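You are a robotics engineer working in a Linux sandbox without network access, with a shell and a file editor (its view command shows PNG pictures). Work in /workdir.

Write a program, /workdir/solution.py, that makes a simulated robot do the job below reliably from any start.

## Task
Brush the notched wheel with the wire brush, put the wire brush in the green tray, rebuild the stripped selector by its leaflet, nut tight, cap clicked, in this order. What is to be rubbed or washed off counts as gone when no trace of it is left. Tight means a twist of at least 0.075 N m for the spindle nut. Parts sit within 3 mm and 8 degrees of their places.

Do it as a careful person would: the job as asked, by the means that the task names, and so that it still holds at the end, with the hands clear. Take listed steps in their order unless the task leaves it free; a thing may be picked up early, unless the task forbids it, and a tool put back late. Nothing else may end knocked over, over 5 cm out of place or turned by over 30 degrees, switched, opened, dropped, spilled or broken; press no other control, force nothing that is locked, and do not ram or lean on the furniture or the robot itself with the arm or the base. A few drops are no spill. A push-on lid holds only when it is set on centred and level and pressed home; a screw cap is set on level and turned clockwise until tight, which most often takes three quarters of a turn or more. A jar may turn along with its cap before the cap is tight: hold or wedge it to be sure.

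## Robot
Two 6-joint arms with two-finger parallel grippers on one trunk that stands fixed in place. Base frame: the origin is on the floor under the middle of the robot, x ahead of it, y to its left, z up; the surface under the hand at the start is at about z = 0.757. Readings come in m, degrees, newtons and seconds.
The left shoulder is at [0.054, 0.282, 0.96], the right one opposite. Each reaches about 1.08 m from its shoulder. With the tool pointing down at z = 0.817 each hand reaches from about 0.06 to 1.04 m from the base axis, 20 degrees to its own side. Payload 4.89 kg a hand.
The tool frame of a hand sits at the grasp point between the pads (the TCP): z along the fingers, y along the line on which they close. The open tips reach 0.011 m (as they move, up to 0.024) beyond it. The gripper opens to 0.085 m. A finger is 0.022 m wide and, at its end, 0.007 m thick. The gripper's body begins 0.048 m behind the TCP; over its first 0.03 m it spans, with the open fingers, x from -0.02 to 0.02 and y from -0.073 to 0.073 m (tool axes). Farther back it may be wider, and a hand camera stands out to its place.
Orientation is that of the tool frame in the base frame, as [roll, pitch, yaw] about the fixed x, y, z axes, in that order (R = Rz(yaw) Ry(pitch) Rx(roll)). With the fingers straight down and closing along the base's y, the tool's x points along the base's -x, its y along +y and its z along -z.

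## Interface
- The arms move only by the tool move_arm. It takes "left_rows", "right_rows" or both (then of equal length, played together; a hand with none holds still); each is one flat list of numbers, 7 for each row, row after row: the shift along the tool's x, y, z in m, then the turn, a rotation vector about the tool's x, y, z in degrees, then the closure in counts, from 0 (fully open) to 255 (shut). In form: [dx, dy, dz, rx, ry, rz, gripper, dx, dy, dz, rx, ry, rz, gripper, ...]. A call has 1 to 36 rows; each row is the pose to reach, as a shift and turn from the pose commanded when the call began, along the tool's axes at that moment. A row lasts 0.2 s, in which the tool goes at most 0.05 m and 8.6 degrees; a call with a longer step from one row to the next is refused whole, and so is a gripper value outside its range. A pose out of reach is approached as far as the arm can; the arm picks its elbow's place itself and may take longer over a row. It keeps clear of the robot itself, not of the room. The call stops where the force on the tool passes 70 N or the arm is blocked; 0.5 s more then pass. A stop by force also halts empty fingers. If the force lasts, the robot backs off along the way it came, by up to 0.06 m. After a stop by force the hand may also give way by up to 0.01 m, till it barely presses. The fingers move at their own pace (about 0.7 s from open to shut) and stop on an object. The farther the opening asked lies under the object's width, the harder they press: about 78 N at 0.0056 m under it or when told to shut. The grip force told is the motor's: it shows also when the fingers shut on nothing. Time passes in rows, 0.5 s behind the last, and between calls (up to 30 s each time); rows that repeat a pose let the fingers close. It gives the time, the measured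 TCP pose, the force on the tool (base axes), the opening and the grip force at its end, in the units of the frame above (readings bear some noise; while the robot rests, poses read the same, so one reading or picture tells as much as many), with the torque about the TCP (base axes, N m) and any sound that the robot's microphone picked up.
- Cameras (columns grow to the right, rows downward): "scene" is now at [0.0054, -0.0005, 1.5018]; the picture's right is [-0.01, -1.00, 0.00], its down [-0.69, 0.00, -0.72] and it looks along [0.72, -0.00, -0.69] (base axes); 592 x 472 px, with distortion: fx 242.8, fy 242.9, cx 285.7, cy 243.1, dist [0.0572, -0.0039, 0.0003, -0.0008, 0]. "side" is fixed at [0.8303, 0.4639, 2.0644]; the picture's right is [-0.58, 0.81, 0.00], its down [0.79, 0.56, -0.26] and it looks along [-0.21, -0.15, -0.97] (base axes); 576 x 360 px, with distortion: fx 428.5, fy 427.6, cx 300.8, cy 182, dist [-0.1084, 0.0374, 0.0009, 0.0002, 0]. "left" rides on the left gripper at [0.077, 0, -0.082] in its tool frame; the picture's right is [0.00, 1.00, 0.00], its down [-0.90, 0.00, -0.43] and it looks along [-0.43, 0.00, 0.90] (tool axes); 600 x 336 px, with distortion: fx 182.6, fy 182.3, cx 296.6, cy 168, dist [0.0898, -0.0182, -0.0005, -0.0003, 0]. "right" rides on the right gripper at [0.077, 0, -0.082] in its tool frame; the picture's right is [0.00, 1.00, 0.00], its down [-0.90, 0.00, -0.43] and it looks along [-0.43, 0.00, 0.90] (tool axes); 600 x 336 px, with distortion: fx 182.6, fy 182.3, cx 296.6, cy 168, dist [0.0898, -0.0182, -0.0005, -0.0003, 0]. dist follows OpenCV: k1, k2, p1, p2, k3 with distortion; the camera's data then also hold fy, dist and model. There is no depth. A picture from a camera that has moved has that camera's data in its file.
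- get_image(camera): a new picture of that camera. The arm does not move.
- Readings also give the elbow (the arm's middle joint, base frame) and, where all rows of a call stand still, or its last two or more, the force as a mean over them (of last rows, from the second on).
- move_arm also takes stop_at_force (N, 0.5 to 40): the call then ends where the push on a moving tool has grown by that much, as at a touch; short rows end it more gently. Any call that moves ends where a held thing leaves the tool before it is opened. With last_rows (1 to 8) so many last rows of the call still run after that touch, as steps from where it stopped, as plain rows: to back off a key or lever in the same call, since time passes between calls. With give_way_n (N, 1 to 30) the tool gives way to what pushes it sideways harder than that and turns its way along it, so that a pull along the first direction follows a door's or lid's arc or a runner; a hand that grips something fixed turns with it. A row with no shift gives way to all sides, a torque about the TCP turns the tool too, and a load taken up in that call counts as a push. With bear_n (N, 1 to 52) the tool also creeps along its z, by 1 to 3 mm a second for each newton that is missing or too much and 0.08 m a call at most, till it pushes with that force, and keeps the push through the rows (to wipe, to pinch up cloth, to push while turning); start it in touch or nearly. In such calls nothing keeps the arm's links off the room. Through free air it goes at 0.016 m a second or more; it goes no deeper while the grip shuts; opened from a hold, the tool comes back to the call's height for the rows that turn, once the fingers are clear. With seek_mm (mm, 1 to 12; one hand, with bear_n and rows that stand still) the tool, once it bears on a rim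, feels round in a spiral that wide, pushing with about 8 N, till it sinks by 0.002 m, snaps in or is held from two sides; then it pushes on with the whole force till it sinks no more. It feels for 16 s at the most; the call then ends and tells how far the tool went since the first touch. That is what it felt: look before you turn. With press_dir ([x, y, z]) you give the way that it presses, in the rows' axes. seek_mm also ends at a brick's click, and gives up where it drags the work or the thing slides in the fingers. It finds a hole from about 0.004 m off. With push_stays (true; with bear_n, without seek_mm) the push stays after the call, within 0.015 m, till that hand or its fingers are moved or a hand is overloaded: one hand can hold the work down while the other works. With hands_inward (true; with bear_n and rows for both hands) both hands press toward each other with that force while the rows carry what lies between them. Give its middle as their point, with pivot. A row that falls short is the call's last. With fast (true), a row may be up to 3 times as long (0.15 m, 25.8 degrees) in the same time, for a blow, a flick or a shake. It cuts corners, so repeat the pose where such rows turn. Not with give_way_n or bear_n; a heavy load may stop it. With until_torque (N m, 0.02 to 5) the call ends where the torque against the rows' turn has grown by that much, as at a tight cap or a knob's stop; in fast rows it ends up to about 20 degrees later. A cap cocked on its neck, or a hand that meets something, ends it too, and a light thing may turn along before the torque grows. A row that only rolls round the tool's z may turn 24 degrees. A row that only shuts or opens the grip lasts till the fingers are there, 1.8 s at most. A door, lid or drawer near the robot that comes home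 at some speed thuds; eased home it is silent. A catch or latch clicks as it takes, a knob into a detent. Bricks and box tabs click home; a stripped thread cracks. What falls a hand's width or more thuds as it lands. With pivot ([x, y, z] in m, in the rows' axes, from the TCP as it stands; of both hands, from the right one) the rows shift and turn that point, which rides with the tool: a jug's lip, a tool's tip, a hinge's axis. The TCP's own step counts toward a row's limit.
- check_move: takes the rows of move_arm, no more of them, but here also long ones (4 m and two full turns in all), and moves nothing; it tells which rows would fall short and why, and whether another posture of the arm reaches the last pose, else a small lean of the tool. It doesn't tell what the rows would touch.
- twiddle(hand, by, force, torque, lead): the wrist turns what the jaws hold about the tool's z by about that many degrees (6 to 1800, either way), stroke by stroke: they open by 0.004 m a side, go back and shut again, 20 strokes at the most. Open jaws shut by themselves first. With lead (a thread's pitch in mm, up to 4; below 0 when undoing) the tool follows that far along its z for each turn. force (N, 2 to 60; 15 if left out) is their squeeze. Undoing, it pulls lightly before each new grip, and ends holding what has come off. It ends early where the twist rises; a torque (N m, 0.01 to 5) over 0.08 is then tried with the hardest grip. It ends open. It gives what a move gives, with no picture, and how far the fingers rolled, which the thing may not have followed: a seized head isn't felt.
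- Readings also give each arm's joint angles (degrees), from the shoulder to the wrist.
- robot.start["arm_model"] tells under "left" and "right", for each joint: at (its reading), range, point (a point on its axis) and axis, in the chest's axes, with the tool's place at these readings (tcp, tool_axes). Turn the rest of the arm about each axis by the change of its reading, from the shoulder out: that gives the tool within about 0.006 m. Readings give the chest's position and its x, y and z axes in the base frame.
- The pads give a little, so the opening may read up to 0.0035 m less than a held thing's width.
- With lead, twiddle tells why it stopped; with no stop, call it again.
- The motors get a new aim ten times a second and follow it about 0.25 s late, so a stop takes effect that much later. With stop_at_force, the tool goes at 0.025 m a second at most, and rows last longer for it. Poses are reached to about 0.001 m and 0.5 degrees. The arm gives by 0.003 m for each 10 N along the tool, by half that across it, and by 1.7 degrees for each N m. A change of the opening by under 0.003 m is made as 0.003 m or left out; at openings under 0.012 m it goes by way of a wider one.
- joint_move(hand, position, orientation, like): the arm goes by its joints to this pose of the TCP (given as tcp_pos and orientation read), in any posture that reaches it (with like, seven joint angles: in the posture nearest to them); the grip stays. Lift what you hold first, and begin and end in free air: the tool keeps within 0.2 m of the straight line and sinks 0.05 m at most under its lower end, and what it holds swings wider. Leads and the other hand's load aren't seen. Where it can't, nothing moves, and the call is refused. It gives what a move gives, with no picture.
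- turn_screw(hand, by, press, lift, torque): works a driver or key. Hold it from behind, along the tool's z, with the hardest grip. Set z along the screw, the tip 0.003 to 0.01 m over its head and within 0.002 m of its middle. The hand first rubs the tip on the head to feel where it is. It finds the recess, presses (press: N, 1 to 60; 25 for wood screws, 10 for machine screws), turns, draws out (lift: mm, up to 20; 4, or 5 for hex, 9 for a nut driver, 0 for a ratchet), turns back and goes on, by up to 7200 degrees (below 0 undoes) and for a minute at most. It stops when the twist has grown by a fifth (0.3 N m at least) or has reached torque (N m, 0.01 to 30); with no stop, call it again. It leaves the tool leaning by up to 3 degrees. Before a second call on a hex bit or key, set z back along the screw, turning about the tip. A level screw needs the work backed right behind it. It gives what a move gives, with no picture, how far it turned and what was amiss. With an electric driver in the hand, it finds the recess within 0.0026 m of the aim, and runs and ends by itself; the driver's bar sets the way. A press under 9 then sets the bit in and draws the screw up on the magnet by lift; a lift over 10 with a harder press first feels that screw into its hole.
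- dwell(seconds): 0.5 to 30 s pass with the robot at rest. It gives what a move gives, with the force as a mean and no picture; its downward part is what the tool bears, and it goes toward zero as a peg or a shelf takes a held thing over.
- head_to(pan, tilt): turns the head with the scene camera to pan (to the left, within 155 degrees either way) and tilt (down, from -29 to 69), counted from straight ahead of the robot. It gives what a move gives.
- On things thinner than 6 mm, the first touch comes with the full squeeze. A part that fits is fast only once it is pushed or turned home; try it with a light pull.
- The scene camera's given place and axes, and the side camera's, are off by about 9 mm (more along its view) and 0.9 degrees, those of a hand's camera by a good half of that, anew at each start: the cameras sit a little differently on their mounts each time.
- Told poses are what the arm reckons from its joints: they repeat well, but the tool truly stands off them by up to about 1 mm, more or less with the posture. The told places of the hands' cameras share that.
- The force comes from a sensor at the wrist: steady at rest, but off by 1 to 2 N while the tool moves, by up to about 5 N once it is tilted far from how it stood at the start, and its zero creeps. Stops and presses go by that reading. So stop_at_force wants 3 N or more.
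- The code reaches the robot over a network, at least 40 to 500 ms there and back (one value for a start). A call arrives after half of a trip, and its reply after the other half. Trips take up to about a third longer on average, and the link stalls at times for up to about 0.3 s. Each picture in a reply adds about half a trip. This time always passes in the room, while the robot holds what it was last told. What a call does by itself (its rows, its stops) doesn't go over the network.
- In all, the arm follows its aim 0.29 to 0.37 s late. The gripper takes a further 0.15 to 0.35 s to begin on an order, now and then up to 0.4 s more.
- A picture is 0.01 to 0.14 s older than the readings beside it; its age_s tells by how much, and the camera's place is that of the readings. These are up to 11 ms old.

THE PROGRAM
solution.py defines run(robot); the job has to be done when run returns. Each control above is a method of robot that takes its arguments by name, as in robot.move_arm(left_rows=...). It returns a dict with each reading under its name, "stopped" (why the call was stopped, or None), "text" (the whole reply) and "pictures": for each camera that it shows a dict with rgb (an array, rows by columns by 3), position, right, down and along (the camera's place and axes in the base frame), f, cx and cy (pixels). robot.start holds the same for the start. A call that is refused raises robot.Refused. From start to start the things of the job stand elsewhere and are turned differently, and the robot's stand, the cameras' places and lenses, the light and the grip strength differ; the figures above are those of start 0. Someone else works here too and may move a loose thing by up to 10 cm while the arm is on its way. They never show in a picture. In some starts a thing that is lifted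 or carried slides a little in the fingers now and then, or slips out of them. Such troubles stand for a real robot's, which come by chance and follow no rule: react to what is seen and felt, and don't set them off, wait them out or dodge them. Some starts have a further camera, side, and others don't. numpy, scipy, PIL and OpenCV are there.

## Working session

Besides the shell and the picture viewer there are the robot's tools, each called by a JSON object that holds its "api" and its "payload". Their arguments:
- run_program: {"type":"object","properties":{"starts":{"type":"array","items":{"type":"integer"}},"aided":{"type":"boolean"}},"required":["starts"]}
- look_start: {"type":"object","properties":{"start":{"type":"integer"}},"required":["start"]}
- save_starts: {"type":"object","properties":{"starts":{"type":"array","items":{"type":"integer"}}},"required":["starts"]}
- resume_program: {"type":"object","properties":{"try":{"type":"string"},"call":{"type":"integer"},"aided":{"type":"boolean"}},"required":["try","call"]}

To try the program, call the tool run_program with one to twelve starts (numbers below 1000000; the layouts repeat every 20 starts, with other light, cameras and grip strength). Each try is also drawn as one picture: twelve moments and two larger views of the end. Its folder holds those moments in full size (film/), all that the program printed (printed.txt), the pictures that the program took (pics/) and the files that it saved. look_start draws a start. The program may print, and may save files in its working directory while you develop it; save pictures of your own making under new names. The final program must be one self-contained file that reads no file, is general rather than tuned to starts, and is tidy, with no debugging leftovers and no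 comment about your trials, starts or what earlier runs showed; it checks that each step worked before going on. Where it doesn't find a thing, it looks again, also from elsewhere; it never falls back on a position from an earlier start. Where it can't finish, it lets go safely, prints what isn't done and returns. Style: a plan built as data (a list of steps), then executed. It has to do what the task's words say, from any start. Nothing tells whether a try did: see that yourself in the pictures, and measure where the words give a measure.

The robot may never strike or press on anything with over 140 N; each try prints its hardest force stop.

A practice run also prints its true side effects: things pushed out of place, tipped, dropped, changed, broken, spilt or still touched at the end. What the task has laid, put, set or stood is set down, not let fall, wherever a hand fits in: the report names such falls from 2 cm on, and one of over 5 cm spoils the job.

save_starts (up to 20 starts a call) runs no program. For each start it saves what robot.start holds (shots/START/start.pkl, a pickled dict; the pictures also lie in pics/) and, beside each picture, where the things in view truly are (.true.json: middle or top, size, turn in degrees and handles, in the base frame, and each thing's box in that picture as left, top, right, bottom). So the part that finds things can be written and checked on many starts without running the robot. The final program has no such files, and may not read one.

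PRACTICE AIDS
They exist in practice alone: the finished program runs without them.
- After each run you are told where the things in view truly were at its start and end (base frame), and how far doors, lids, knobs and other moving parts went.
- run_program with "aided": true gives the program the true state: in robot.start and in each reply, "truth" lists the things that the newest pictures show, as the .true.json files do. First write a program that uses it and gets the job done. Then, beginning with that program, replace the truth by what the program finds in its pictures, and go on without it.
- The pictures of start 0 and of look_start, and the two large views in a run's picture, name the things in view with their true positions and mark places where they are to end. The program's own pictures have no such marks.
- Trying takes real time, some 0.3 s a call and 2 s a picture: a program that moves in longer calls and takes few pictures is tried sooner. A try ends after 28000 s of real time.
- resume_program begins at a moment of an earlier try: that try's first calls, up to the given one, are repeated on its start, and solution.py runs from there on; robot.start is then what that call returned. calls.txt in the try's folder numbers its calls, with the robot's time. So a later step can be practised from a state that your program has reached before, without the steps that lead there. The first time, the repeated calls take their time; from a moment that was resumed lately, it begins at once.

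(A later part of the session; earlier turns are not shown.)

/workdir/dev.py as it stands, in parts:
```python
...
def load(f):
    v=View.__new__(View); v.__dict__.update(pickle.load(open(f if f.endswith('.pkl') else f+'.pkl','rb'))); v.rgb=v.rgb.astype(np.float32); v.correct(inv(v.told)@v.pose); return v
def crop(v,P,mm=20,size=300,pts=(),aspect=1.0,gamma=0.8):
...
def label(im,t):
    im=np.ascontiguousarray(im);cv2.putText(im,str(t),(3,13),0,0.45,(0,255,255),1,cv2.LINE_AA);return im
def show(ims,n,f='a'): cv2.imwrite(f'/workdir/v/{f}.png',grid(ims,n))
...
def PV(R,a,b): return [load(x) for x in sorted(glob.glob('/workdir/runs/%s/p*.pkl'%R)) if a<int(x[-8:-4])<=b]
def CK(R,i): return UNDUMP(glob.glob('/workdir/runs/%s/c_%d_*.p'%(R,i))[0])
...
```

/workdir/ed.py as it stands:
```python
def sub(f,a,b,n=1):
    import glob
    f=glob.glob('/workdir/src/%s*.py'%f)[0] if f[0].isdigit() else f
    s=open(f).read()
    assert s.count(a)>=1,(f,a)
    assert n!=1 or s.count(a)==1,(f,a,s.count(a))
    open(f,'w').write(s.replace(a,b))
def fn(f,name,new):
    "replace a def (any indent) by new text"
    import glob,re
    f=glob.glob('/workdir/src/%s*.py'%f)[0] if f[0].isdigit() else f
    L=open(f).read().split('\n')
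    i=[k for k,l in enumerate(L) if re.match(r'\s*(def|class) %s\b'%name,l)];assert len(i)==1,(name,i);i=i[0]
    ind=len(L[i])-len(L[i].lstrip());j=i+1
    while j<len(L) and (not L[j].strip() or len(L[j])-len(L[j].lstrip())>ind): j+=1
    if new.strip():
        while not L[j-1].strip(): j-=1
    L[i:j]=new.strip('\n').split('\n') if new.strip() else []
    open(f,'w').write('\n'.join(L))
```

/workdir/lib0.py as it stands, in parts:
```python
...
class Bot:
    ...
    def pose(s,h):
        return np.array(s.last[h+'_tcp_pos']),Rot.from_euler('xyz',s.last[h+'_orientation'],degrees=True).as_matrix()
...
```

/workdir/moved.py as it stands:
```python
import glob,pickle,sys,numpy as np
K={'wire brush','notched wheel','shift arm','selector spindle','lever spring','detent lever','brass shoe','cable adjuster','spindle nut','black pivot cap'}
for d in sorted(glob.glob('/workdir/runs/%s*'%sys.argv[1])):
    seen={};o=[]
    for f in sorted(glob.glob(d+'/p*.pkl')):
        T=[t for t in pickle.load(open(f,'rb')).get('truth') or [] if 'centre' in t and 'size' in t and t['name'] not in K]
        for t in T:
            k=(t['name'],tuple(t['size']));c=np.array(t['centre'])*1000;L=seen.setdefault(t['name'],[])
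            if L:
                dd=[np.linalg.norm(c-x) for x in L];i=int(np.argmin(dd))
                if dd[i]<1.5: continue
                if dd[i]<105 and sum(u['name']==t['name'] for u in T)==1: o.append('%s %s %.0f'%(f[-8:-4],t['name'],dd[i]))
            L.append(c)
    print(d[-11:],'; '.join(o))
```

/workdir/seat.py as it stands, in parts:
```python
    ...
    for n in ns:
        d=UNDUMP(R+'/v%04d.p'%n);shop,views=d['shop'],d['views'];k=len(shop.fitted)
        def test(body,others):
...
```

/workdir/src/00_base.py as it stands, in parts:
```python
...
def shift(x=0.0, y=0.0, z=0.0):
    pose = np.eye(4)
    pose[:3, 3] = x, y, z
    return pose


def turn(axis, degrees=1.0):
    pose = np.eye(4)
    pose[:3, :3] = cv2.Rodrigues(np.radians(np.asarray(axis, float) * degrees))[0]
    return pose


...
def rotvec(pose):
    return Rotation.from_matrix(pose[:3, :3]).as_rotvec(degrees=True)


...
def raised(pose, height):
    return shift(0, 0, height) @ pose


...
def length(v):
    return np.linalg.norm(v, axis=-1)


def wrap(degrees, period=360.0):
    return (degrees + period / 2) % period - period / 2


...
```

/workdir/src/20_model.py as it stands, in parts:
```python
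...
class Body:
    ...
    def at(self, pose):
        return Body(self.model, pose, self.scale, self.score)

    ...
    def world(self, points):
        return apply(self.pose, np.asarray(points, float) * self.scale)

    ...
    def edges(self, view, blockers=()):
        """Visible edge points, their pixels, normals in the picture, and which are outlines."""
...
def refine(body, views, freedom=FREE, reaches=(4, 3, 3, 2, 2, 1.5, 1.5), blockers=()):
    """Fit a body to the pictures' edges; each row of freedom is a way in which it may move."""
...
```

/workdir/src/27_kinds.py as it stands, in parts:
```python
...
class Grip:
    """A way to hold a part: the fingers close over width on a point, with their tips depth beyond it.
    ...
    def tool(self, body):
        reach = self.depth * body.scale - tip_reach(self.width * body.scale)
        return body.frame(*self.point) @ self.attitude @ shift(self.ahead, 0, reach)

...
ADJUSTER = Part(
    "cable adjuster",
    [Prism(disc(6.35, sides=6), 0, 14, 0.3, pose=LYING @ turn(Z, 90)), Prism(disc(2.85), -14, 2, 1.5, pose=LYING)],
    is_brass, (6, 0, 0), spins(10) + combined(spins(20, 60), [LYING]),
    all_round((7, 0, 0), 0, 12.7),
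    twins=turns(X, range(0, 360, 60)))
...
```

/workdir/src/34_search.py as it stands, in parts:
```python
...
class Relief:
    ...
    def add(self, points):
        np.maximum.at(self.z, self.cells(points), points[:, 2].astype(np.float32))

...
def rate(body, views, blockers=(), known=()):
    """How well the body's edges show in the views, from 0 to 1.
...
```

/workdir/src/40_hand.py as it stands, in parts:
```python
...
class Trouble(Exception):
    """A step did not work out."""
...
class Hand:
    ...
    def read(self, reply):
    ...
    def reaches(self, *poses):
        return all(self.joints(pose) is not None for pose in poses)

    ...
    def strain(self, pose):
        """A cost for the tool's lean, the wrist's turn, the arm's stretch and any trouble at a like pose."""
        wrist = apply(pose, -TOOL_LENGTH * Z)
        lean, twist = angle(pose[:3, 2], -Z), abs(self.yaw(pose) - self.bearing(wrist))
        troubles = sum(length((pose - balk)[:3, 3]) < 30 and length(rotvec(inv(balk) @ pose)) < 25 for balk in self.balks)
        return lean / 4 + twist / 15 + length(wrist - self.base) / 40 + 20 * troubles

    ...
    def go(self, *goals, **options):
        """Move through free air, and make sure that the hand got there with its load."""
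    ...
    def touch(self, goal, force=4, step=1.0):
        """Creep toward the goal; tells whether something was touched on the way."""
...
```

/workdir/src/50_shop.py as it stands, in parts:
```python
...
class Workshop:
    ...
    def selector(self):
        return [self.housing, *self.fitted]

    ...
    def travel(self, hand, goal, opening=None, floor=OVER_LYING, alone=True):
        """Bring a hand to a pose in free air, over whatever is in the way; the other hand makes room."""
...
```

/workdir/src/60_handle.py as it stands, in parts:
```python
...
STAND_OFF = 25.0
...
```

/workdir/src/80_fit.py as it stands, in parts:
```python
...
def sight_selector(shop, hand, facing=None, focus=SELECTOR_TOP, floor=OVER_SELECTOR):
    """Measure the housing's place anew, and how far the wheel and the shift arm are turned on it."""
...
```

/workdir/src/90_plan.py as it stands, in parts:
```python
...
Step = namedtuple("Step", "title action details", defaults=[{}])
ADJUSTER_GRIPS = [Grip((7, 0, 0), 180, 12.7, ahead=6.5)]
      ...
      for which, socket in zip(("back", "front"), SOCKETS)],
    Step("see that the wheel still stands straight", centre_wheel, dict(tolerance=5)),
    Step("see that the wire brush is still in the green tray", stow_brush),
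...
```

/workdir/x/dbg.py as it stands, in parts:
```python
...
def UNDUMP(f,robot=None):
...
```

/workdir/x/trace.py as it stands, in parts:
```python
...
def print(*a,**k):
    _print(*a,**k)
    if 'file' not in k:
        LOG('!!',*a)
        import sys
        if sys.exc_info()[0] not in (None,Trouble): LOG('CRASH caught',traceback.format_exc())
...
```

```bash
cd /workdir; ./sm 038; python3 moved.py 038; grep -l leant runs/038*/log.txt; for s in 70 83; do grep -B32 -m1 "does not go home" runs/038_start$s/log.txt | grep -v "TOUCH\|rate\|STATE" | sed 's/  */ /g' | cut -c1-120; done
```

```text
== runs/038_start69
360 dirty [-35.6, -17.8, 0, 17.8, 35.6];395 dirty [];982 ALL DONE;993 END 507 MB [];
h-94 whee 1,0,74 y-1 | arm 0,-22,34 y-2 | spin 0,1,58 y-1 | spri -43,26,68 y148 | leve -44,15,74 y-2 t4 | adju 63,31,69 y87 t93 | adju 63,9,69 y87 t93 | nut 0,1,87 y-30 | cap -44,26,90 y167
== runs/038_start70
269 dirty [-35.6, -17.8, 0, 17.8, 35.6];304 dirty [];858 !! plug in the back cable adjuster: the cable adjuster does not go home;962 !! plug in the front cable adjuster: the cable adjuster does not go home;1022 ALL DONE;1034 END 513 MB [];
h-93 whee 0,-1,75 y-1 | arm -1,-22,35 y-1 | spin 0,-1,58 y-1 | spri -45,26,69 y42 | leve -44,15,75 y2 t2 | shoe -1,-49,39 y1 | adju 62,31,70 y89 t94 | adju 63,9,70 y89 t93 | nut 0,-1,88 y126 | cap -45,26,90 y-86
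== runs/038_start71
276 dirty [-35.6, -17.8, 0, 17.8, 35.6];315 dirty [];904 ALL DONE;915 END 525 MB [];
h-85 whee 1,0,75 y0 | arm 0,-21,35 y0 | spin 0,1,59 y-1 | spri -43,27,69 y40 | leve -43,15,75 y1 t2 | shoe 0,-47,40 y176 | adju 64,32,70 y88 t94 | adju 66,9,69 y89 t95 | nut 1,0,88 y-146 | cap -43,27,90 y-71
== runs/038_start72
284 dirty [-35.6, -17.8, 0, 17.8, 35.6];319 dirty [];683 feel_round [-43.4 27.1 85.1] y90;865 ALL DONE;876 END 498 MB [];
h-80 whee 1,1,75 y0 | arm 1,-20,35 y-1 | spin 1,0,57 y0 | spri -44,27,68 y146 | leve -44,15,75 y-2 t4 | adju 63,32,69 y88 t93 | adju 63,10,69 y88 t93 | nut 1,0,88 y119
== runs/038_start73
243 !! brush the notched wheel: the notched wheel slipped from the fingers;298 dirty [-35.6, -17.8, 0, 17.8, 35.6];333 dirty [];910 ALL DONE;922 END 515 MB [];
h-91 whee 1,1,75 y-1 | arm -1,-21,35 y-2 t1 | spin 1,1,58 y-2 | spri -44,27,68 y-140 | leve -43,16,75 y1 t3 | shoe -1,-48,39 y178 t1 | adju 63,31,70 y89 t93 | adju 63,9,70 y89 t93 | nut 1,1,88 y0 | cap -44,27,90 y-39
== runs/038_start83
344 dirty [-35.6, -17.8, 0, 17.8, 35.6];379 dirty [17.8];389 !! brush the notched wheel: the wire brush slipped from the fingers;459 passed to left 16.299999999999997 [1.4 0.2 2. ];500 dirty [];535 dirty [];1158 !! plug in the back cable adjuster: the cable adjuster does not go home;1267 ALL DONE;1278 END 506 MB [];
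h-90 whee 0,-1,74 y-1 | arm -1,-22,35 y0 | spin -1,-1,58 y-1 | spri -44,26,69 y62 | leve -43,14,75 y2 t2 | shoe -1,-49,39 y178 | adju 62,31,70 y89 t94 | adju 62,9,70 y88 t93 | nut 0,-1,88 y176 | cap -44,26,90 y-81
038_start69 
038_start70 
038_start71 
038_start72 
038_start73 
038_start83 
[828|1657|c215] gap 12.4 of 12.3
[831|1660|c215] true-held [-0.5 -0.1 -2. ] tilt 90 dyaw 90 
[834|1663|c215] hold [-0.62 0. 0. ] [0. 0. 0.]
[836|1667|c215] touch [74.2 31.5 69.3] y-0 gap 12.0 F [-0.8 -1.4 -1.2] Tz 0.1
[837|1669|c215] touch [74.2 31.8 69.3] y-0 gap 12.0 F [-0.5 -1. -0.7] Tz 0.08
[839|1670|c215] true-held [ 0.2 -0.5 -1.3] tilt 90 dyaw 90 
[839|1670|c215] hold [0.13 0. 0. ] [0. 0. 0.]
[841|1674|c215] touch [73.6 32.1 69. ] y0 gap 12.0 F [-0.7 -0.9 0.3] Tz 0.11
[842|1676|c215] touch [73.9 32.3 69.3] y0 gap 12.0 F [-0.7 -0.8 0.2] Tz 0.11
[844|1677|c215] true-held [ 0.8 -0.2 -1.3] tilt 90 dyaw 90 
[844|1677|c215] hold [0. 0. 0.] [0. 0. 0.]
[846|1681|c215] touch [75.1 30.8 71.2] y-0 gap 12.0 F [-0.7 -1.3 1. ] Tz 0.1
[847|1682|c215] touch [75.1 31.2 71.2] y-0 gap 12.0 F [-0.7 -1.4 1. ] Tz 0.08
[849|1683|c215] true-held [ 0.7 -0.2 -1.5] tilt 90 dyaw 90 
[849|1683|c215] hold [-0.19 0. 0. ] [0. 0. 0.]
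[851|1688|c215] touch [71.4 31.7 68.4] y0 gap 12.0 F [ 0. -0.3 1.2] Tz 0.09
[852|1689|c215] touch [71.5 31.7 68.5] y-0 gap 12.0 F [ 0.1 -0.3 1.1] Tz 0.09
[854|1690|c215] true-held [ 0.6 0.1 -1.7] tilt 89 dyaw 90 
[854|1690|c215] hold [-0.05 0. 0. ] [0. 0. 0.]
[856|1694|c215] touch [75.1 30.7 71.5] y-0 gap 12.0 F [-0.8 -1.2 1.1] Tz 0.06
[857|1695|c215] touch [75.1 31. 71.6] y-0 gap 12.0 F [-0.6 -1.6 0.9] Tz 0.09
[858|1696|c215] !! plug in the back cable adjuster: the cable adjuster does not go home
[1134|2280|c272] touch [74.1 31.5 70.4] y0 gap 12.2 F [-1.5 -1. -1.1] Tz 0.08
[1135|2282|c272] touch [74. 31.6 69.7] y0 gap 12.2 F [-1. -0.9 -0.6] Tz 0.08
[1137|2283|c272] true-held [-0.1 -0. -1.3] tilt 90 dyaw 90 
[1137|2283|c272] hold [-0.1 0. 0. ] [0. 0. 0.]
[1139|2287|c272] touch [74.1 31.7 70.6] y0 gap 12.2 F [-0.8 -1.5 -1.2] Tz 0.12
[1140|2288|c272] touch [73.9 32.3 70.3] y0 gap 12.2 F [-1.6 -0.5 -0.9] Tz 0.06
[1142|2290|c272] true-held [ 0.6 -0.5 0.2] tilt 90 dyaw 90 
[1142|2290|c272] hold [-0.01 0. 0. ] [0. 0. 0.]
[1144|2293|c272] touch [73.9 31.3 70.4] y-0 gap 12.2 F [-1.4 -1.1 -1.2] Tz 0.08
[1145|2295|c272] touch [74.6 30.8 70.4] y-1 gap 12.2 F [-1.1 -1.4 -0.9] Tz 0.1
[1147|2296|c272] true-held [-0.2 -0.2 -0.6] tilt 90 dyaw 90 
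[1147|2296|c272] hold [0. 0. 0.] [0. 0. 0.]
[1149|2300|c272] touch [74.3 31.1 70.3] y1 gap 12.2 F [-0.7 -1.6 -1.1] Tz 0.09
[1150|2301|c272] touch [73.2 31.4 69.9] y0 gap 12.2 F [ 1.1 -0.2 -0.7] Tz 0.0
[1151|2303|c272] touch [69.4 31.5 69.8] y0 gap 12.2 F [-0.6 -0.6 -1. ] Tz 0.06
[1152|2305|c272] touch [69.5 31.5 69.8] y0 gap 12.2 F [-1. -0.9 -0.7] Tz 0.08
[1154|2306|c272] true-held [-0.3 0.2 -0.2] tilt 90 dyaw 90 
[1154|2306|c272] hold [-0.44 0. 0. ] [0. 0. 0.]
[1156|2310|c272] touch [73.7 31.3 70.8] y-0 gap 12.2 F [-1.6 -2. -3.5] Tz 0.09
[1157|2311|c272] touch [73.5 31.5 70.5] y-0 gap 12.2 F [-1.3 -1.3 -2. ] Tz 0.07
[1158|2313|c272] !! plug in the back cable adjuster: the cable adjuster does not go home
```

```bash
cd /workdir && for r in 038_start71 037_start67; do X='TOUCH|rate|confirm|housing' ./st $r 15 18 | sed 's/STATE.*shoe[^|]*|/STATE/; s/| nut.*//' | cut -c1-120; done; cat st
```

```text
758 STEP 15 plug in the back cable adjuster
767 confirm adjuster L1.49 [189.4 -94. 4.6] y-0 t0
776 rate 0.40 [1. 0.1 41.5]
776 rate 0.03 [-4.1 -19.3 31.8]
776 rate 0.07 [-2.4 -19.6 31.8]
776 rate 0.40 [-0.1 -19.7 31.8]
776 rate 0.06 [1.9 -19.6 31.8]
776 rate 0.05 [4.5 -19.3 31.8]
776 rate 0.40 [-0.1 -19.7 31.8]
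776 rate 0.29 [0.2 -0. 68.7]
776 rate 0.31 [0.2 -0. 68.7]
776 rate 0.35 [0.2 0. 68.7]
776 rate 0.33 [0.2 0. 68.7]
776 rate 0.29 [0.2 0. 68.7]
776 rate 0.35 [0.2 0. 68.7]
776 housing moved [0.65 -1.35] -0.40
776 STATE nu
776 pick right w 12.7 ah 6.5 open 20 cost 54 tilt 0
779 rate 0.56 [189.3 -91.2 4.6]
782 gap 11.6 of 11.7
785 true-held [0.8 -0.6 -0.4] tilt 90 dyaw 90 
788 hold [0.01]
790 touch [73.7 31.3 70.2] y-0 gap 11.6 F [1.7 1.2 0.1] Tz -0.14
791 touch [73.7 31.4 70.3] y-0 gap 11.6 F [1.5 1.3 0.6] Tz -0.15
793 true-held [0.8 -1. -0.2] tilt 90 dyaw 90 
793 hold [0.05]
795 touch [74.2 31.8 70. ] y0 gap 11.6 F [1. 1.9 0.9] Tz -0.18
796 touch [73. 32.2 70. ] y0 gap 11.6 F [1.5 1.9 0.4] Tz -0.17
797 touch [71.1 32.3 70. ] y0 gap 11.6 F [1.2 1.8 -0.1] Tz -0.12
798 touch [62.3 32.5 70.1] y0 gap 11.6 F [1.1 1.8 -0.4] Tz -0.11
799 touch [62.7 32. 69.5] y0 gap 11.6 F [1.9 1.4 1.7] Tz -0.13
810 rate 0.35 [0.3 1.5 41.5]
810 rate 0.00 [-4.1 -19.3 31.8]
810 rate 0.00 [-2.1 -19.6 31.8]
810 rate 0.00 [-0.4 -19.7 31.8]
810 rate 0.13 [1.5 -19.6 31.8]
810 rate 0.16 [4.9 -19.3 31.8]
810 rate 0.16 [4.9 -19.3 31.8]
810 rate 0.32 [0.2 -0. 68.7]
810 rate 0.34 [0.2 -0. 68.7]
810 rate 0.36 [0.2 0. 68.7]
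810 rate 0.33 [0.2 0. 68.7]
810 rate 0.33 [0.2 0. 68.7]
810 rate 0.36 [0.2 0. 68.7]
810 STATE ad
810 SEAT adjuster L1.53 [1. -0.4 -2.2] [-8. 2. -1.] [-0.4 0.4]
811 STEP 16 plug in the front cable adjuster
820 search adjuster L0.03 [273.4 -87.1 5. ] y175 t8
820 confirm None
841 search adjuster L1.51 [245.7 -27.1 4.9] y-35 t2
849 confirm adjuster L1.50 [245.7 -27. 4.6] y-35 t0
858 rate 0.42 [0.2 1.2 41.5]
858 rate 0.03 [-4.1 -19.3 31.8]
858 rate 0.07 [-2.5 -19.6 31.8]
858 rate 0.41 [-0.2 -19.7 31.8]
858 rate 0.06 [1.9 -19.6 31.8]
858 rate 0.05 [4.4 -19.3 31.8]
858 rate 0.41 [-0.2 -19.7 31.8]
858 rate 0.28 [0.2 -0. 68.7]
858 rate 0.31 [0.2 -0. 68.7]
858 rate 0.34 [0.2 0. 68.7]
858 rate 0.31 [0.2 0. 68.7]
858 rate 0.29 [0.2 0. 68.7]
858 rate 0.34 [0.2 0. 68.7]
858 STATE ad
858 pick right w 12.7 ah 6.5 open 20 cost 52 tilt 0
861 rate 0.50 [246. -27.6 4.6]
864 gap 11.6 of 11.7
867 true-held [0.7 -0.7 -0.7] tilt 90 dyaw 90 
870 hold [-0.67]
872 touch [74. 10. 69.] y0 gap 11.2 F [1.2 1.3 0.5] Tz -0.16
873 touch [74.2 10.1 69.4] y0 gap 11.2 F [1.3 0.9 0.5] Tz -0.13
875 true-held [1.2 -0. -1.3] tilt 90 dyaw 90 
875 hold [-0.33]
877 touch [73.9 10.6 69.7] y0 gap 11.2 F [1.7 1.3 0.2] Tz -0.13
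878 touch [69.5 10.8 68.9] y0 gap 11.2 F [1.1 1.5 -0.1] Tz -0.11
879 touch [67.6 10.6 69. ] y0 gap 11.2 F [1.5 1.7 0. ] Tz -0.13
880 touch [66.6 10.6 68.9] y0 gap 11.2 F [0.9 1.5 0. ] Tz -0.09
881 touch [63.5 10.6 68.9] y0 gap 11.2 F [1.9 1.9 -0.1] Tz -0.13
882 touch [64.1 10.7 68.1] y0 gap 11.2 F [1.8 1.4 1.6] Tz -0.15
893 rate 0.35 [0.5 1.3 41.5]
893 rate 0.09 [-3.6 -19.3 31.8]
893 rate 0.14 [-2.7 -19.6 31.8]
893 rate 0.32 [-0. -19.7 31.8]
893 rate 0.04 [2.1 -19.6 31.8]
893 rate 0.03 [4.1 -19.3 31.8]
893 rate 0.32 [-0. -19.7 31.8]
893 rate 0.28 [0.2 -0. 68.7]
893 rate 0.29 [0.2 -0. 68.7]
893 rate 0.31 [0.2 0. 68.7]
893 rate 0.28 [0.2 0. 68.7]
893 rate 0.28 [0.2 0. 68.7]
893 rate 0.31 [0.2 0. 68.7]
893 STATE ad
893 SEAT adjuster L0.57 [0.5 -0.5 -1. ] [-10. 0. -2.] [-0.7 0.4]
894 STEP 17 see that the wheel still stands straight
895 STEP 18 see that the wire brush is still in the green tray
904 confirm brush L1.67 [520.3 -34.3 7.4] y16 t0
904 ALL DONE
915 END 525 MB []
786 STEP 15 plug in the back cable adjuster
795 confirm adjuster L1.34 [195.7 -94.5 4.8] y0 t0
804 rate 0.41 [0.8 2.1 42.9]
804 rate 0.04 [-4.2 -20. 32.9]
804 rate 0.05 [-2.5 -20.3 32.9]
804 rate 0.39 [-0.1 -20.4 32.9]
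804 rate 0.06 [2. -20.3 32.9]
804 rate 0.03 [4.4 -20. 32.9]
804 rate 0.39 [-0.1 -20.4 32.9]
804 rate 0.34 [0.2 -0. 71. ]
804 rate 0.41 [0.2 -0. 71. ]
804 rate 0.41 [0.2 -0. 71. ]
804 rate 0.35 [0.2 0. 71. ]
804 rate 0.34 [0.2 0. 71. ]
804 rate 0.41 [0.2 -0. 71. ]
804 STATE
804 pick right w 12.7 ah 6.5 open 20 cost 50 tilt 0
807 rate 0.51 [195.3 -93.2 4.8]
810 gap 12.0 of 12.1
813 true-held [-0.4 0.3 -0.9] tilt 90 dyaw 90 
816 hold [-0.06 0. 0. ] [0. 0. -0.]
818 touch [61.8 31.5 69.4] y-0 gap 12.0 F [0.7 -1.5 -0.5] Tz -0.02
819 touch [61.8 31.5 69.3] y-0 gap 12.0 F [1.2 -0.6 -0.2] Tz -0.04
831 rate 0.40 [-0. 1.8 42.9]
831 rate 0.06 [-4.3 -20. 32.9]
831 rate 0.06 [-2.7 -20.3 32.9]
831 rate 0.47 [0.2 -20.4 32.9]
831 rate 0.07 [1.8 -20.3 32.9]
831 rate 0.10 [4.9 -20. 32.9]
831 rate 0.47 [0.2 -20.4 32.9]
831 rate 0.24 [0.2 -0. 71. ]
831 rate 0.26 [0.2 -0. 71. ]
831 rate 0.28 [0.2 -0. 71. ]
831 rate 0.25 [0.2 0. 71. ]
831 rate 0.24 [0.2 0. 71. ]
831 rate 0.28 [0.2 -0. 71. ]
831 STATE
831 SEAT adjuster L1.35 [0.5 0.3 -1.1] [-3. 1. -4.] [0.5 -0.7]
832 STEP 16 plug in the front cable adjuster
841 confirm adjuster L1.50 [258.6 -91.8 4.8] y1 t0
850 rate 0.42 [0.6 1.3 42.9]
850 rate 0.04 [-4. -20. 32.9]
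850 rate 0.05 [-2.5 -20.3 32.9]
850 rate 0.40 [-0.1 -20.4 32.9]
850 rate 0.06 [2. -20.3 32.9]
850 rate 0.04 [4.1 -20. 32.9]
850 rate 0.40 [-0.1 -20.4 32.9]
850 rate 0.31 [0.2 -0. 71. ]
850 rate 0.38 [0.2 -0. 71. ]
850 rate 0.39 [0.2 -0. 71. ]
850 rate 0.32 [0.2 0. 71. ]
850 rate 0.32 [0.2 0. 71. ]
850 rate 0.39 [0.2 -0. 71. ]
850 STATE
850 pick right w 12.7 ah 6.5 open 20 cost 49 tilt 0
853 rate 0.49 [257.2 -93.2 4.8]
856 gap 12.0 of 12.1
859 true-held [-0.7 0.7 -1.2] tilt 90 dyaw 91 
862 hold [-0.33]
864 touch [73.5 9.9 69.9] y-0 gap 12.0 F [0.5 -0.1 -1.5] Tz -0.05
865 touch [65.2 9.6 69.8] y0 gap 12.0 F [0.3 0.5 -2.1] Tz -0.05
866 touch [62.3 9.8 69.9] y0 gap 12.0 F [0. 0.6 -2.3] Tz -0.04
867 touch [62.9 9.8 69.4] y0 gap 12.0 F [1.2 -0.2 -0.2] Tz -0.06
879 rate 0.44 [0.1 1.3 42.9]
879 rate 0.08 [-4.7 -20. 32.9]
879 rate 0.08 [-2.6 -20.3 32.9]
879 rate 0.48 [-0.3 -20.4 32.9]
879 rate 0.05 [2. -20.3 32.9]
879 rate 0.07 [4.6 -20. 32.9]
879 rate 0.48 [-0.3 -20.4 32.9]
879 rate 0.24 [0.2 -0. 71. ]
879 rate 0.29 [0.2 -0. 71. ]
879 rate 0.30 [0.2 -0. 71. ]
879 rate 0.25 [0.2 0. 71. ]
879 rate 0.26 [0.2 0. 71. ]
879 rate 0.30 [0.2 -0. 71. ]
879 STATE
879 SEAT adjuster L0.98 [-0.3 -0.2 -3.4] [-1. 2. -2.] [-0.8 -1.1]
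889 rate 0.39 [0.4 2.5 42.9]
889 rate 0.08 [-4.1 -20. 32.9]
889 rate 0.09 [-1.7 -20.3 32.9]
889 rate 0.30 [-0.3 -20.4 32.9]
889 rate 0.11 [1.8 -20.3 32.9]
889 rate 0.06 [3.5 -20. 32.9]
889 rate 0.30 [-0.3 -20.4 32.9]
889 rate 0.26 [0.2 -0. 71. ]
889 rate 0.33 [0.2 -0. 71. ]
889 rate 0.32 [0.2 -0. 71. ]
889 rate 0.28 [0.2 0. 71. ]
889 rate 0.28 [0.2 0. 71. ]
889 rate 0.33 [0.2 -0. 71. ]
889 STATE
889 SEAT adjuster L1.60 [1.4 -1.2 -1.1] [-6. 2. 0.] [-0.8 -1.9]
890 STEP 17 see that the wheel still stands straight
891 STEP 18 see that the wire brush is still in the green tray
900 confirm brush L1.64 [495.4 -48.4 7.6] y-1 t0
900 ALL DONE
911 END 520 MB []
#!/bin/sh
# st RUN step [laststep]
a=$(grep "STEP $2 " runs/$1/log.txt | sed 's/^\[\([0-9]*\).*/\1/'); b=$(grep "STEP $((${3:-$2}+1)) " runs/$1/log.txt | sed 's/^\[\([0-9]*\).*/\1/')
./lg $1 $a ${b:-99999} | sed 's/ 0\. 0\. \] \[0\. 0\. 0\.\]/]/'
```

```bash
cd /workdir && cat lg; cat > /tmp/t.py <<'E'
exec(open('/workdir/dev.py').read())
ims=[]
for R,ids in (('038_start83',(344,379,500,535)),('038_start71',(276,315)),('038_start72',(284,319))):
  for i in ids:
    v=PV(R,i-1,i)[0];l=UNDUMP('runs/%s/d%04d.p'%(R,i));b=l.at(v.tool@l.pose)
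    ims.append(label(crop(v,b.world((-28,0,10)),32,460,aspect=.7),R[-2:]+' %d'%i))
show(ims,4)
E
python3 /tmp/t.py; grep "^\[3[4-8][0-9]|" runs/038_start83/log.txt | grep -v "TOUCH\|rate" | sed 's/  */ /g' | cut -c1-110
```

```text
#!/bin/sh
# lg RUN [from [to]] : compact log
grep -v 'stopped in row [0-9]* ([a-z]* hand): TOUCH$\|  hold \[0. 0. 0.\]\| housing moved \[ *-\?0\.[0-9]* *-\?0\.\|twiddle fingers rolled: 720' runs/$1/log.txt | awk -F'[[|]' -v a=${2:-0} -v b=${3:-99999} '$2+0>=a && $2+0<=b || !/^\[/' | sed 's/  */ /g; s/\[ /[/g; s/^\[\([0-9]*\)|[0-9]*|c[0-9]*\]/\1/; s/ was [a-z]* L.*//; s/move_arm stopped in//' | grep -v "${X:-^[0-9]* rate \|STATE\|true-held.* $}" | cut -c1-${W:-150}
[344|657|c154] true-held [ 0.3 -0.1 -1.1] tilt 45 dyaw 0 
[344|657|c154] dirty [-35.6, -17.8, 0, 17.8, 35.6]
[345|657|c154] hold [0.05 0. 0. ] [-0. 0. 0.]
[349|665|c154] touch [ 292.8 -271.8 74. ] y90 gap 16.6 F [ 0.1 0.6 -0.1] Tz -0.03
[355|688|c154] touch [ 292.6 -272.4 72.4] y90 gap 16.6 F [ 0. -0.1 1. ] Tz -0.05
[361|710|c154] touch [ 292.4 -272.4 72.8] y90 gap 16.6 F [0. 0. 1.] Tz -0.04
[367|732|c154] touch [ 291.7 -271.9 72.7] y90 gap 16.6 F [ 0.3 0.3 -0.2] Tz -0.01
[373|754|c154] touch [ 291.3 -271.2 71.5] y90 gap 16.6 F [ 0. -0.1 0.5] Tz -0.05
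[379|776|c154] true-held [-0.5 -0.4 -0.8] tilt 43 dyaw -1 
[379|776|c154] dirty [17.8]
[380|776|c154] hold [-0.5 0. 0. ] [-0. 0. 0.]
[384|784|c154] touch [ 293.4 -272.1 72.8] y90 gap 16.6 F [ 0.2 -0.2 0.8] Tz -0.05
[388|803|c154] > move_arm stopped in row 6 (right hand): the held thing left the tool
[389|804|c154] !! brush the notched wheel: the wire brush slipped from the fingers
```

View /workdir/v/a.png

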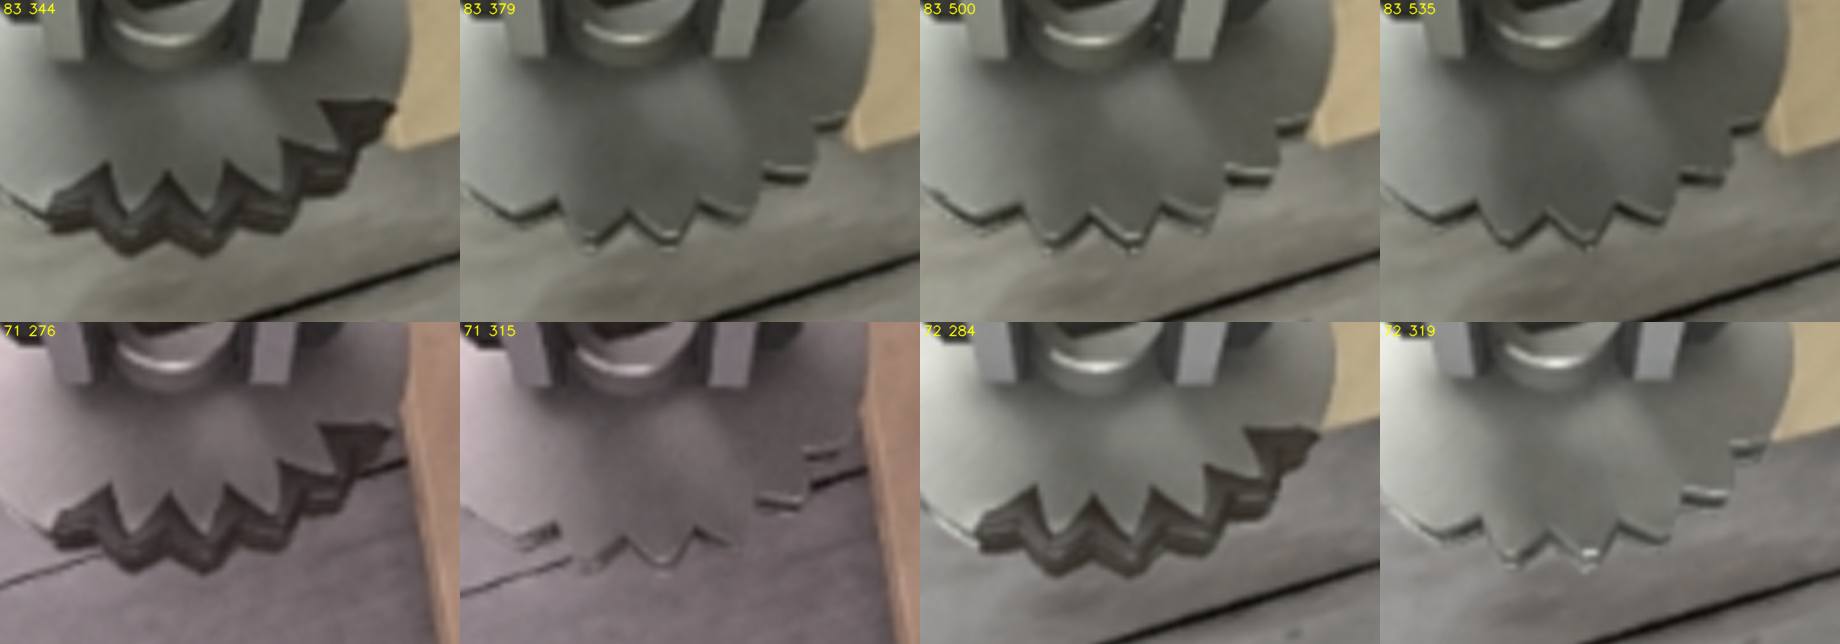

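```bash
cd /workdir && cat >> src/80_fit.py <<'E'


def nudge_adjusters(shop):
    """Push each adjuster lightly against its socket with the edge of the shut fingers."""
    for body in [body for body in shop.fitted if body.model is ADJUSTER]:
        tool = Grip((14, 0, 0), 180, 0, ahead=11).tool(body.at(body.pose @ turn(X, -30)))
        hand = min(shop.hands, key=lambda hand: (not hand.reaches(tool), hand.strain(tool)))
        ready = tool @ shift(8)
        shop.travel(hand, raised(ready, STAND_OFF), 0)
        touched = hand.touch(ready, step=4) or hand.touch(tool @ shift(-4), force=3, step=0.5)
        short = length((hand.pose - tool)[:3, 3])
        hand.go(hand.aim @ shift(4), raised(ready, STAND_OFF), step=4)
        if not touched or short > 2.5:
            sight_selector(shop, hand)
            raise Trouble("a cable adjuster stands out of its socket")
E
cat > /tmp/e.py <<'E'
from ed import *
sub('90',"""    Step("see that the wheel still""","""    Step("push the cable adjusters home", nudge_adjusters),
    Step("see that the wheel still""")
E
PYTHONPATH=. python3 /tmp/e.py; cat > /tmp/t.py <<'E'
exec(open('/workdir/dev.py').read())
shop=CK('038_start71',17)
b=shop.fitted[-1]
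print((inv(shop.housing.pose)@ADJUSTER_GRIPS[0].tool(b)).round(2))
print((inv(shop.housing.pose)@Grip((14, 0, 0), 180, 0, ahead=11).tool(b.at(b.pose @ turn(X, -30)))).round(2))
E
python3 /tmp/t.py; ls runs/038_start71/c_17*
```

```text
[[ 1.   -0.    0.   70.17]
 [-0.   -0.87  0.5  -1.99]
 [-0.   -0.5  -0.87 83.52]
 [ 0.    0.    0.    1.  ]]
[[ 1.   -0.    0.   81.13]
 [-0.   -1.    0.    8.67]
 [ 0.    0.   -1.   86.11]
 [ 0.    0.    0.    1.  ]]
runs/038_start71/c_17_894_1492.5.p
```

```bash
cd /workdir; python3 - <<'E'
import json,glob
s=set()
for f in glob.glob('/workdir/shots/0/pics/*.true.json'):
    d=json.load(open(f))
    for t in d['things']:
        if 'goal' in t['name'] or 'adjuster' in t['name']:
            k=json.dumps({a:b for a,b in t.items() if a!='box'})
            if k not in s: s.add(k);print(k[:300])
E
```

```text
{"name": "cable adjuster", "centre": [0.63, -0.026, 0.772], "size": [0.013, 0.011, 0.028], "yaw": 2.0, "tilt": 90, "foot_top_z": [0.766, 0.777]}
{"name": "cable adjuster", "centre": [0.632, -0.09, 0.772], "size": [0.013, 0.011, 0.028], "yaw": 2.0, "tilt": 90, "foot_top_z": [0.766, 0.777]}
```

```bash
cd /workdir && cat > /tmp/t.py <<'E'
exec(open('/workdir/dev.py').read())
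ims=[]
for d in sorted(glob.glob('runs/03[578]_*')):
    ids=[int(l[1:].split('|')[0]) for l in open(d+'/log.txt') if 'SEAT adjuster' in l]
    o=[]
    for i in ids:
        D=UNDUMP(d+'/v%04d.p'%i);shop=D['shop'];vs=D['views'];b=shop.fitted[-1];others=shop.selector[:-1]
        c=[refine(b.at(b.pose@turn(X,a)),vs,np.diag([2,2,3,15,15,4,0]),(3,2,2,1.5,1.5,1,1),others) for a in (-24,-12,0,12,24)]
        s=max(c,key=lambda x:rate(x,vs,others));r=rate(s,vs,others)
        o.append('%.0f (%.2f)'%(wrap(rotvec(inv(b.pose)@s.pose)[0],60),r))
        if len(ims)<12 and r>.45: ims+=[crop(v,s.middle,20,300,[s.edges(v,others)[0][::3]]) for v in vs[:3]]
    print(d,o)
show(ims,6)
E
python3 /tmp/t.py
```

```text
runs/035_start40 []
runs/035_start41 ['-15 (0.53)', '-5 (0.49)']
runs/035_start43 ['-15 (0.61)', '-5 (0.56)']
runs/035_start48 ['-2 (0.52)', '-9 (0.51)']
runs/035_start54 ['-7 (0.55)', '-6 (0.56)']
runs/035_start56 ['-15 (0.56)', '-15 (0.58)']
runs/037_start60 ['-3 (0.52)', '-2 (0.50)']
runs/037_start62 ['-6 (0.58)', '-16 (0.47)']
runs/037_start63 ['-17 (0.37)', '-7 (0.52)']
runs/037_start65 ['-6 (0.49)', '-1 (0.56)']
runs/037_start66 ['-7 (0.57)', '-5 (0.47)']
runs/037_start67 ['-5 (0.46)', '-9 (0.45)', '-7 (0.53)']
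runs/038_start69 ['-1 (0.49)', '-6 (0.53)']
runs/038_start70 ['-6 (0.53)', '-1 (0.56)']
runs/038_start71 ['-8 (0.54)', '-21 (0.35)']
runs/038_start72 ['-7 (0.60)', '-5 (0.52)']
runs/038_start73 ['-4 (0.50)', '-6 (0.46)']
runs/038_start83 ['-15 (0.54)', '-9 (0.48)']
```

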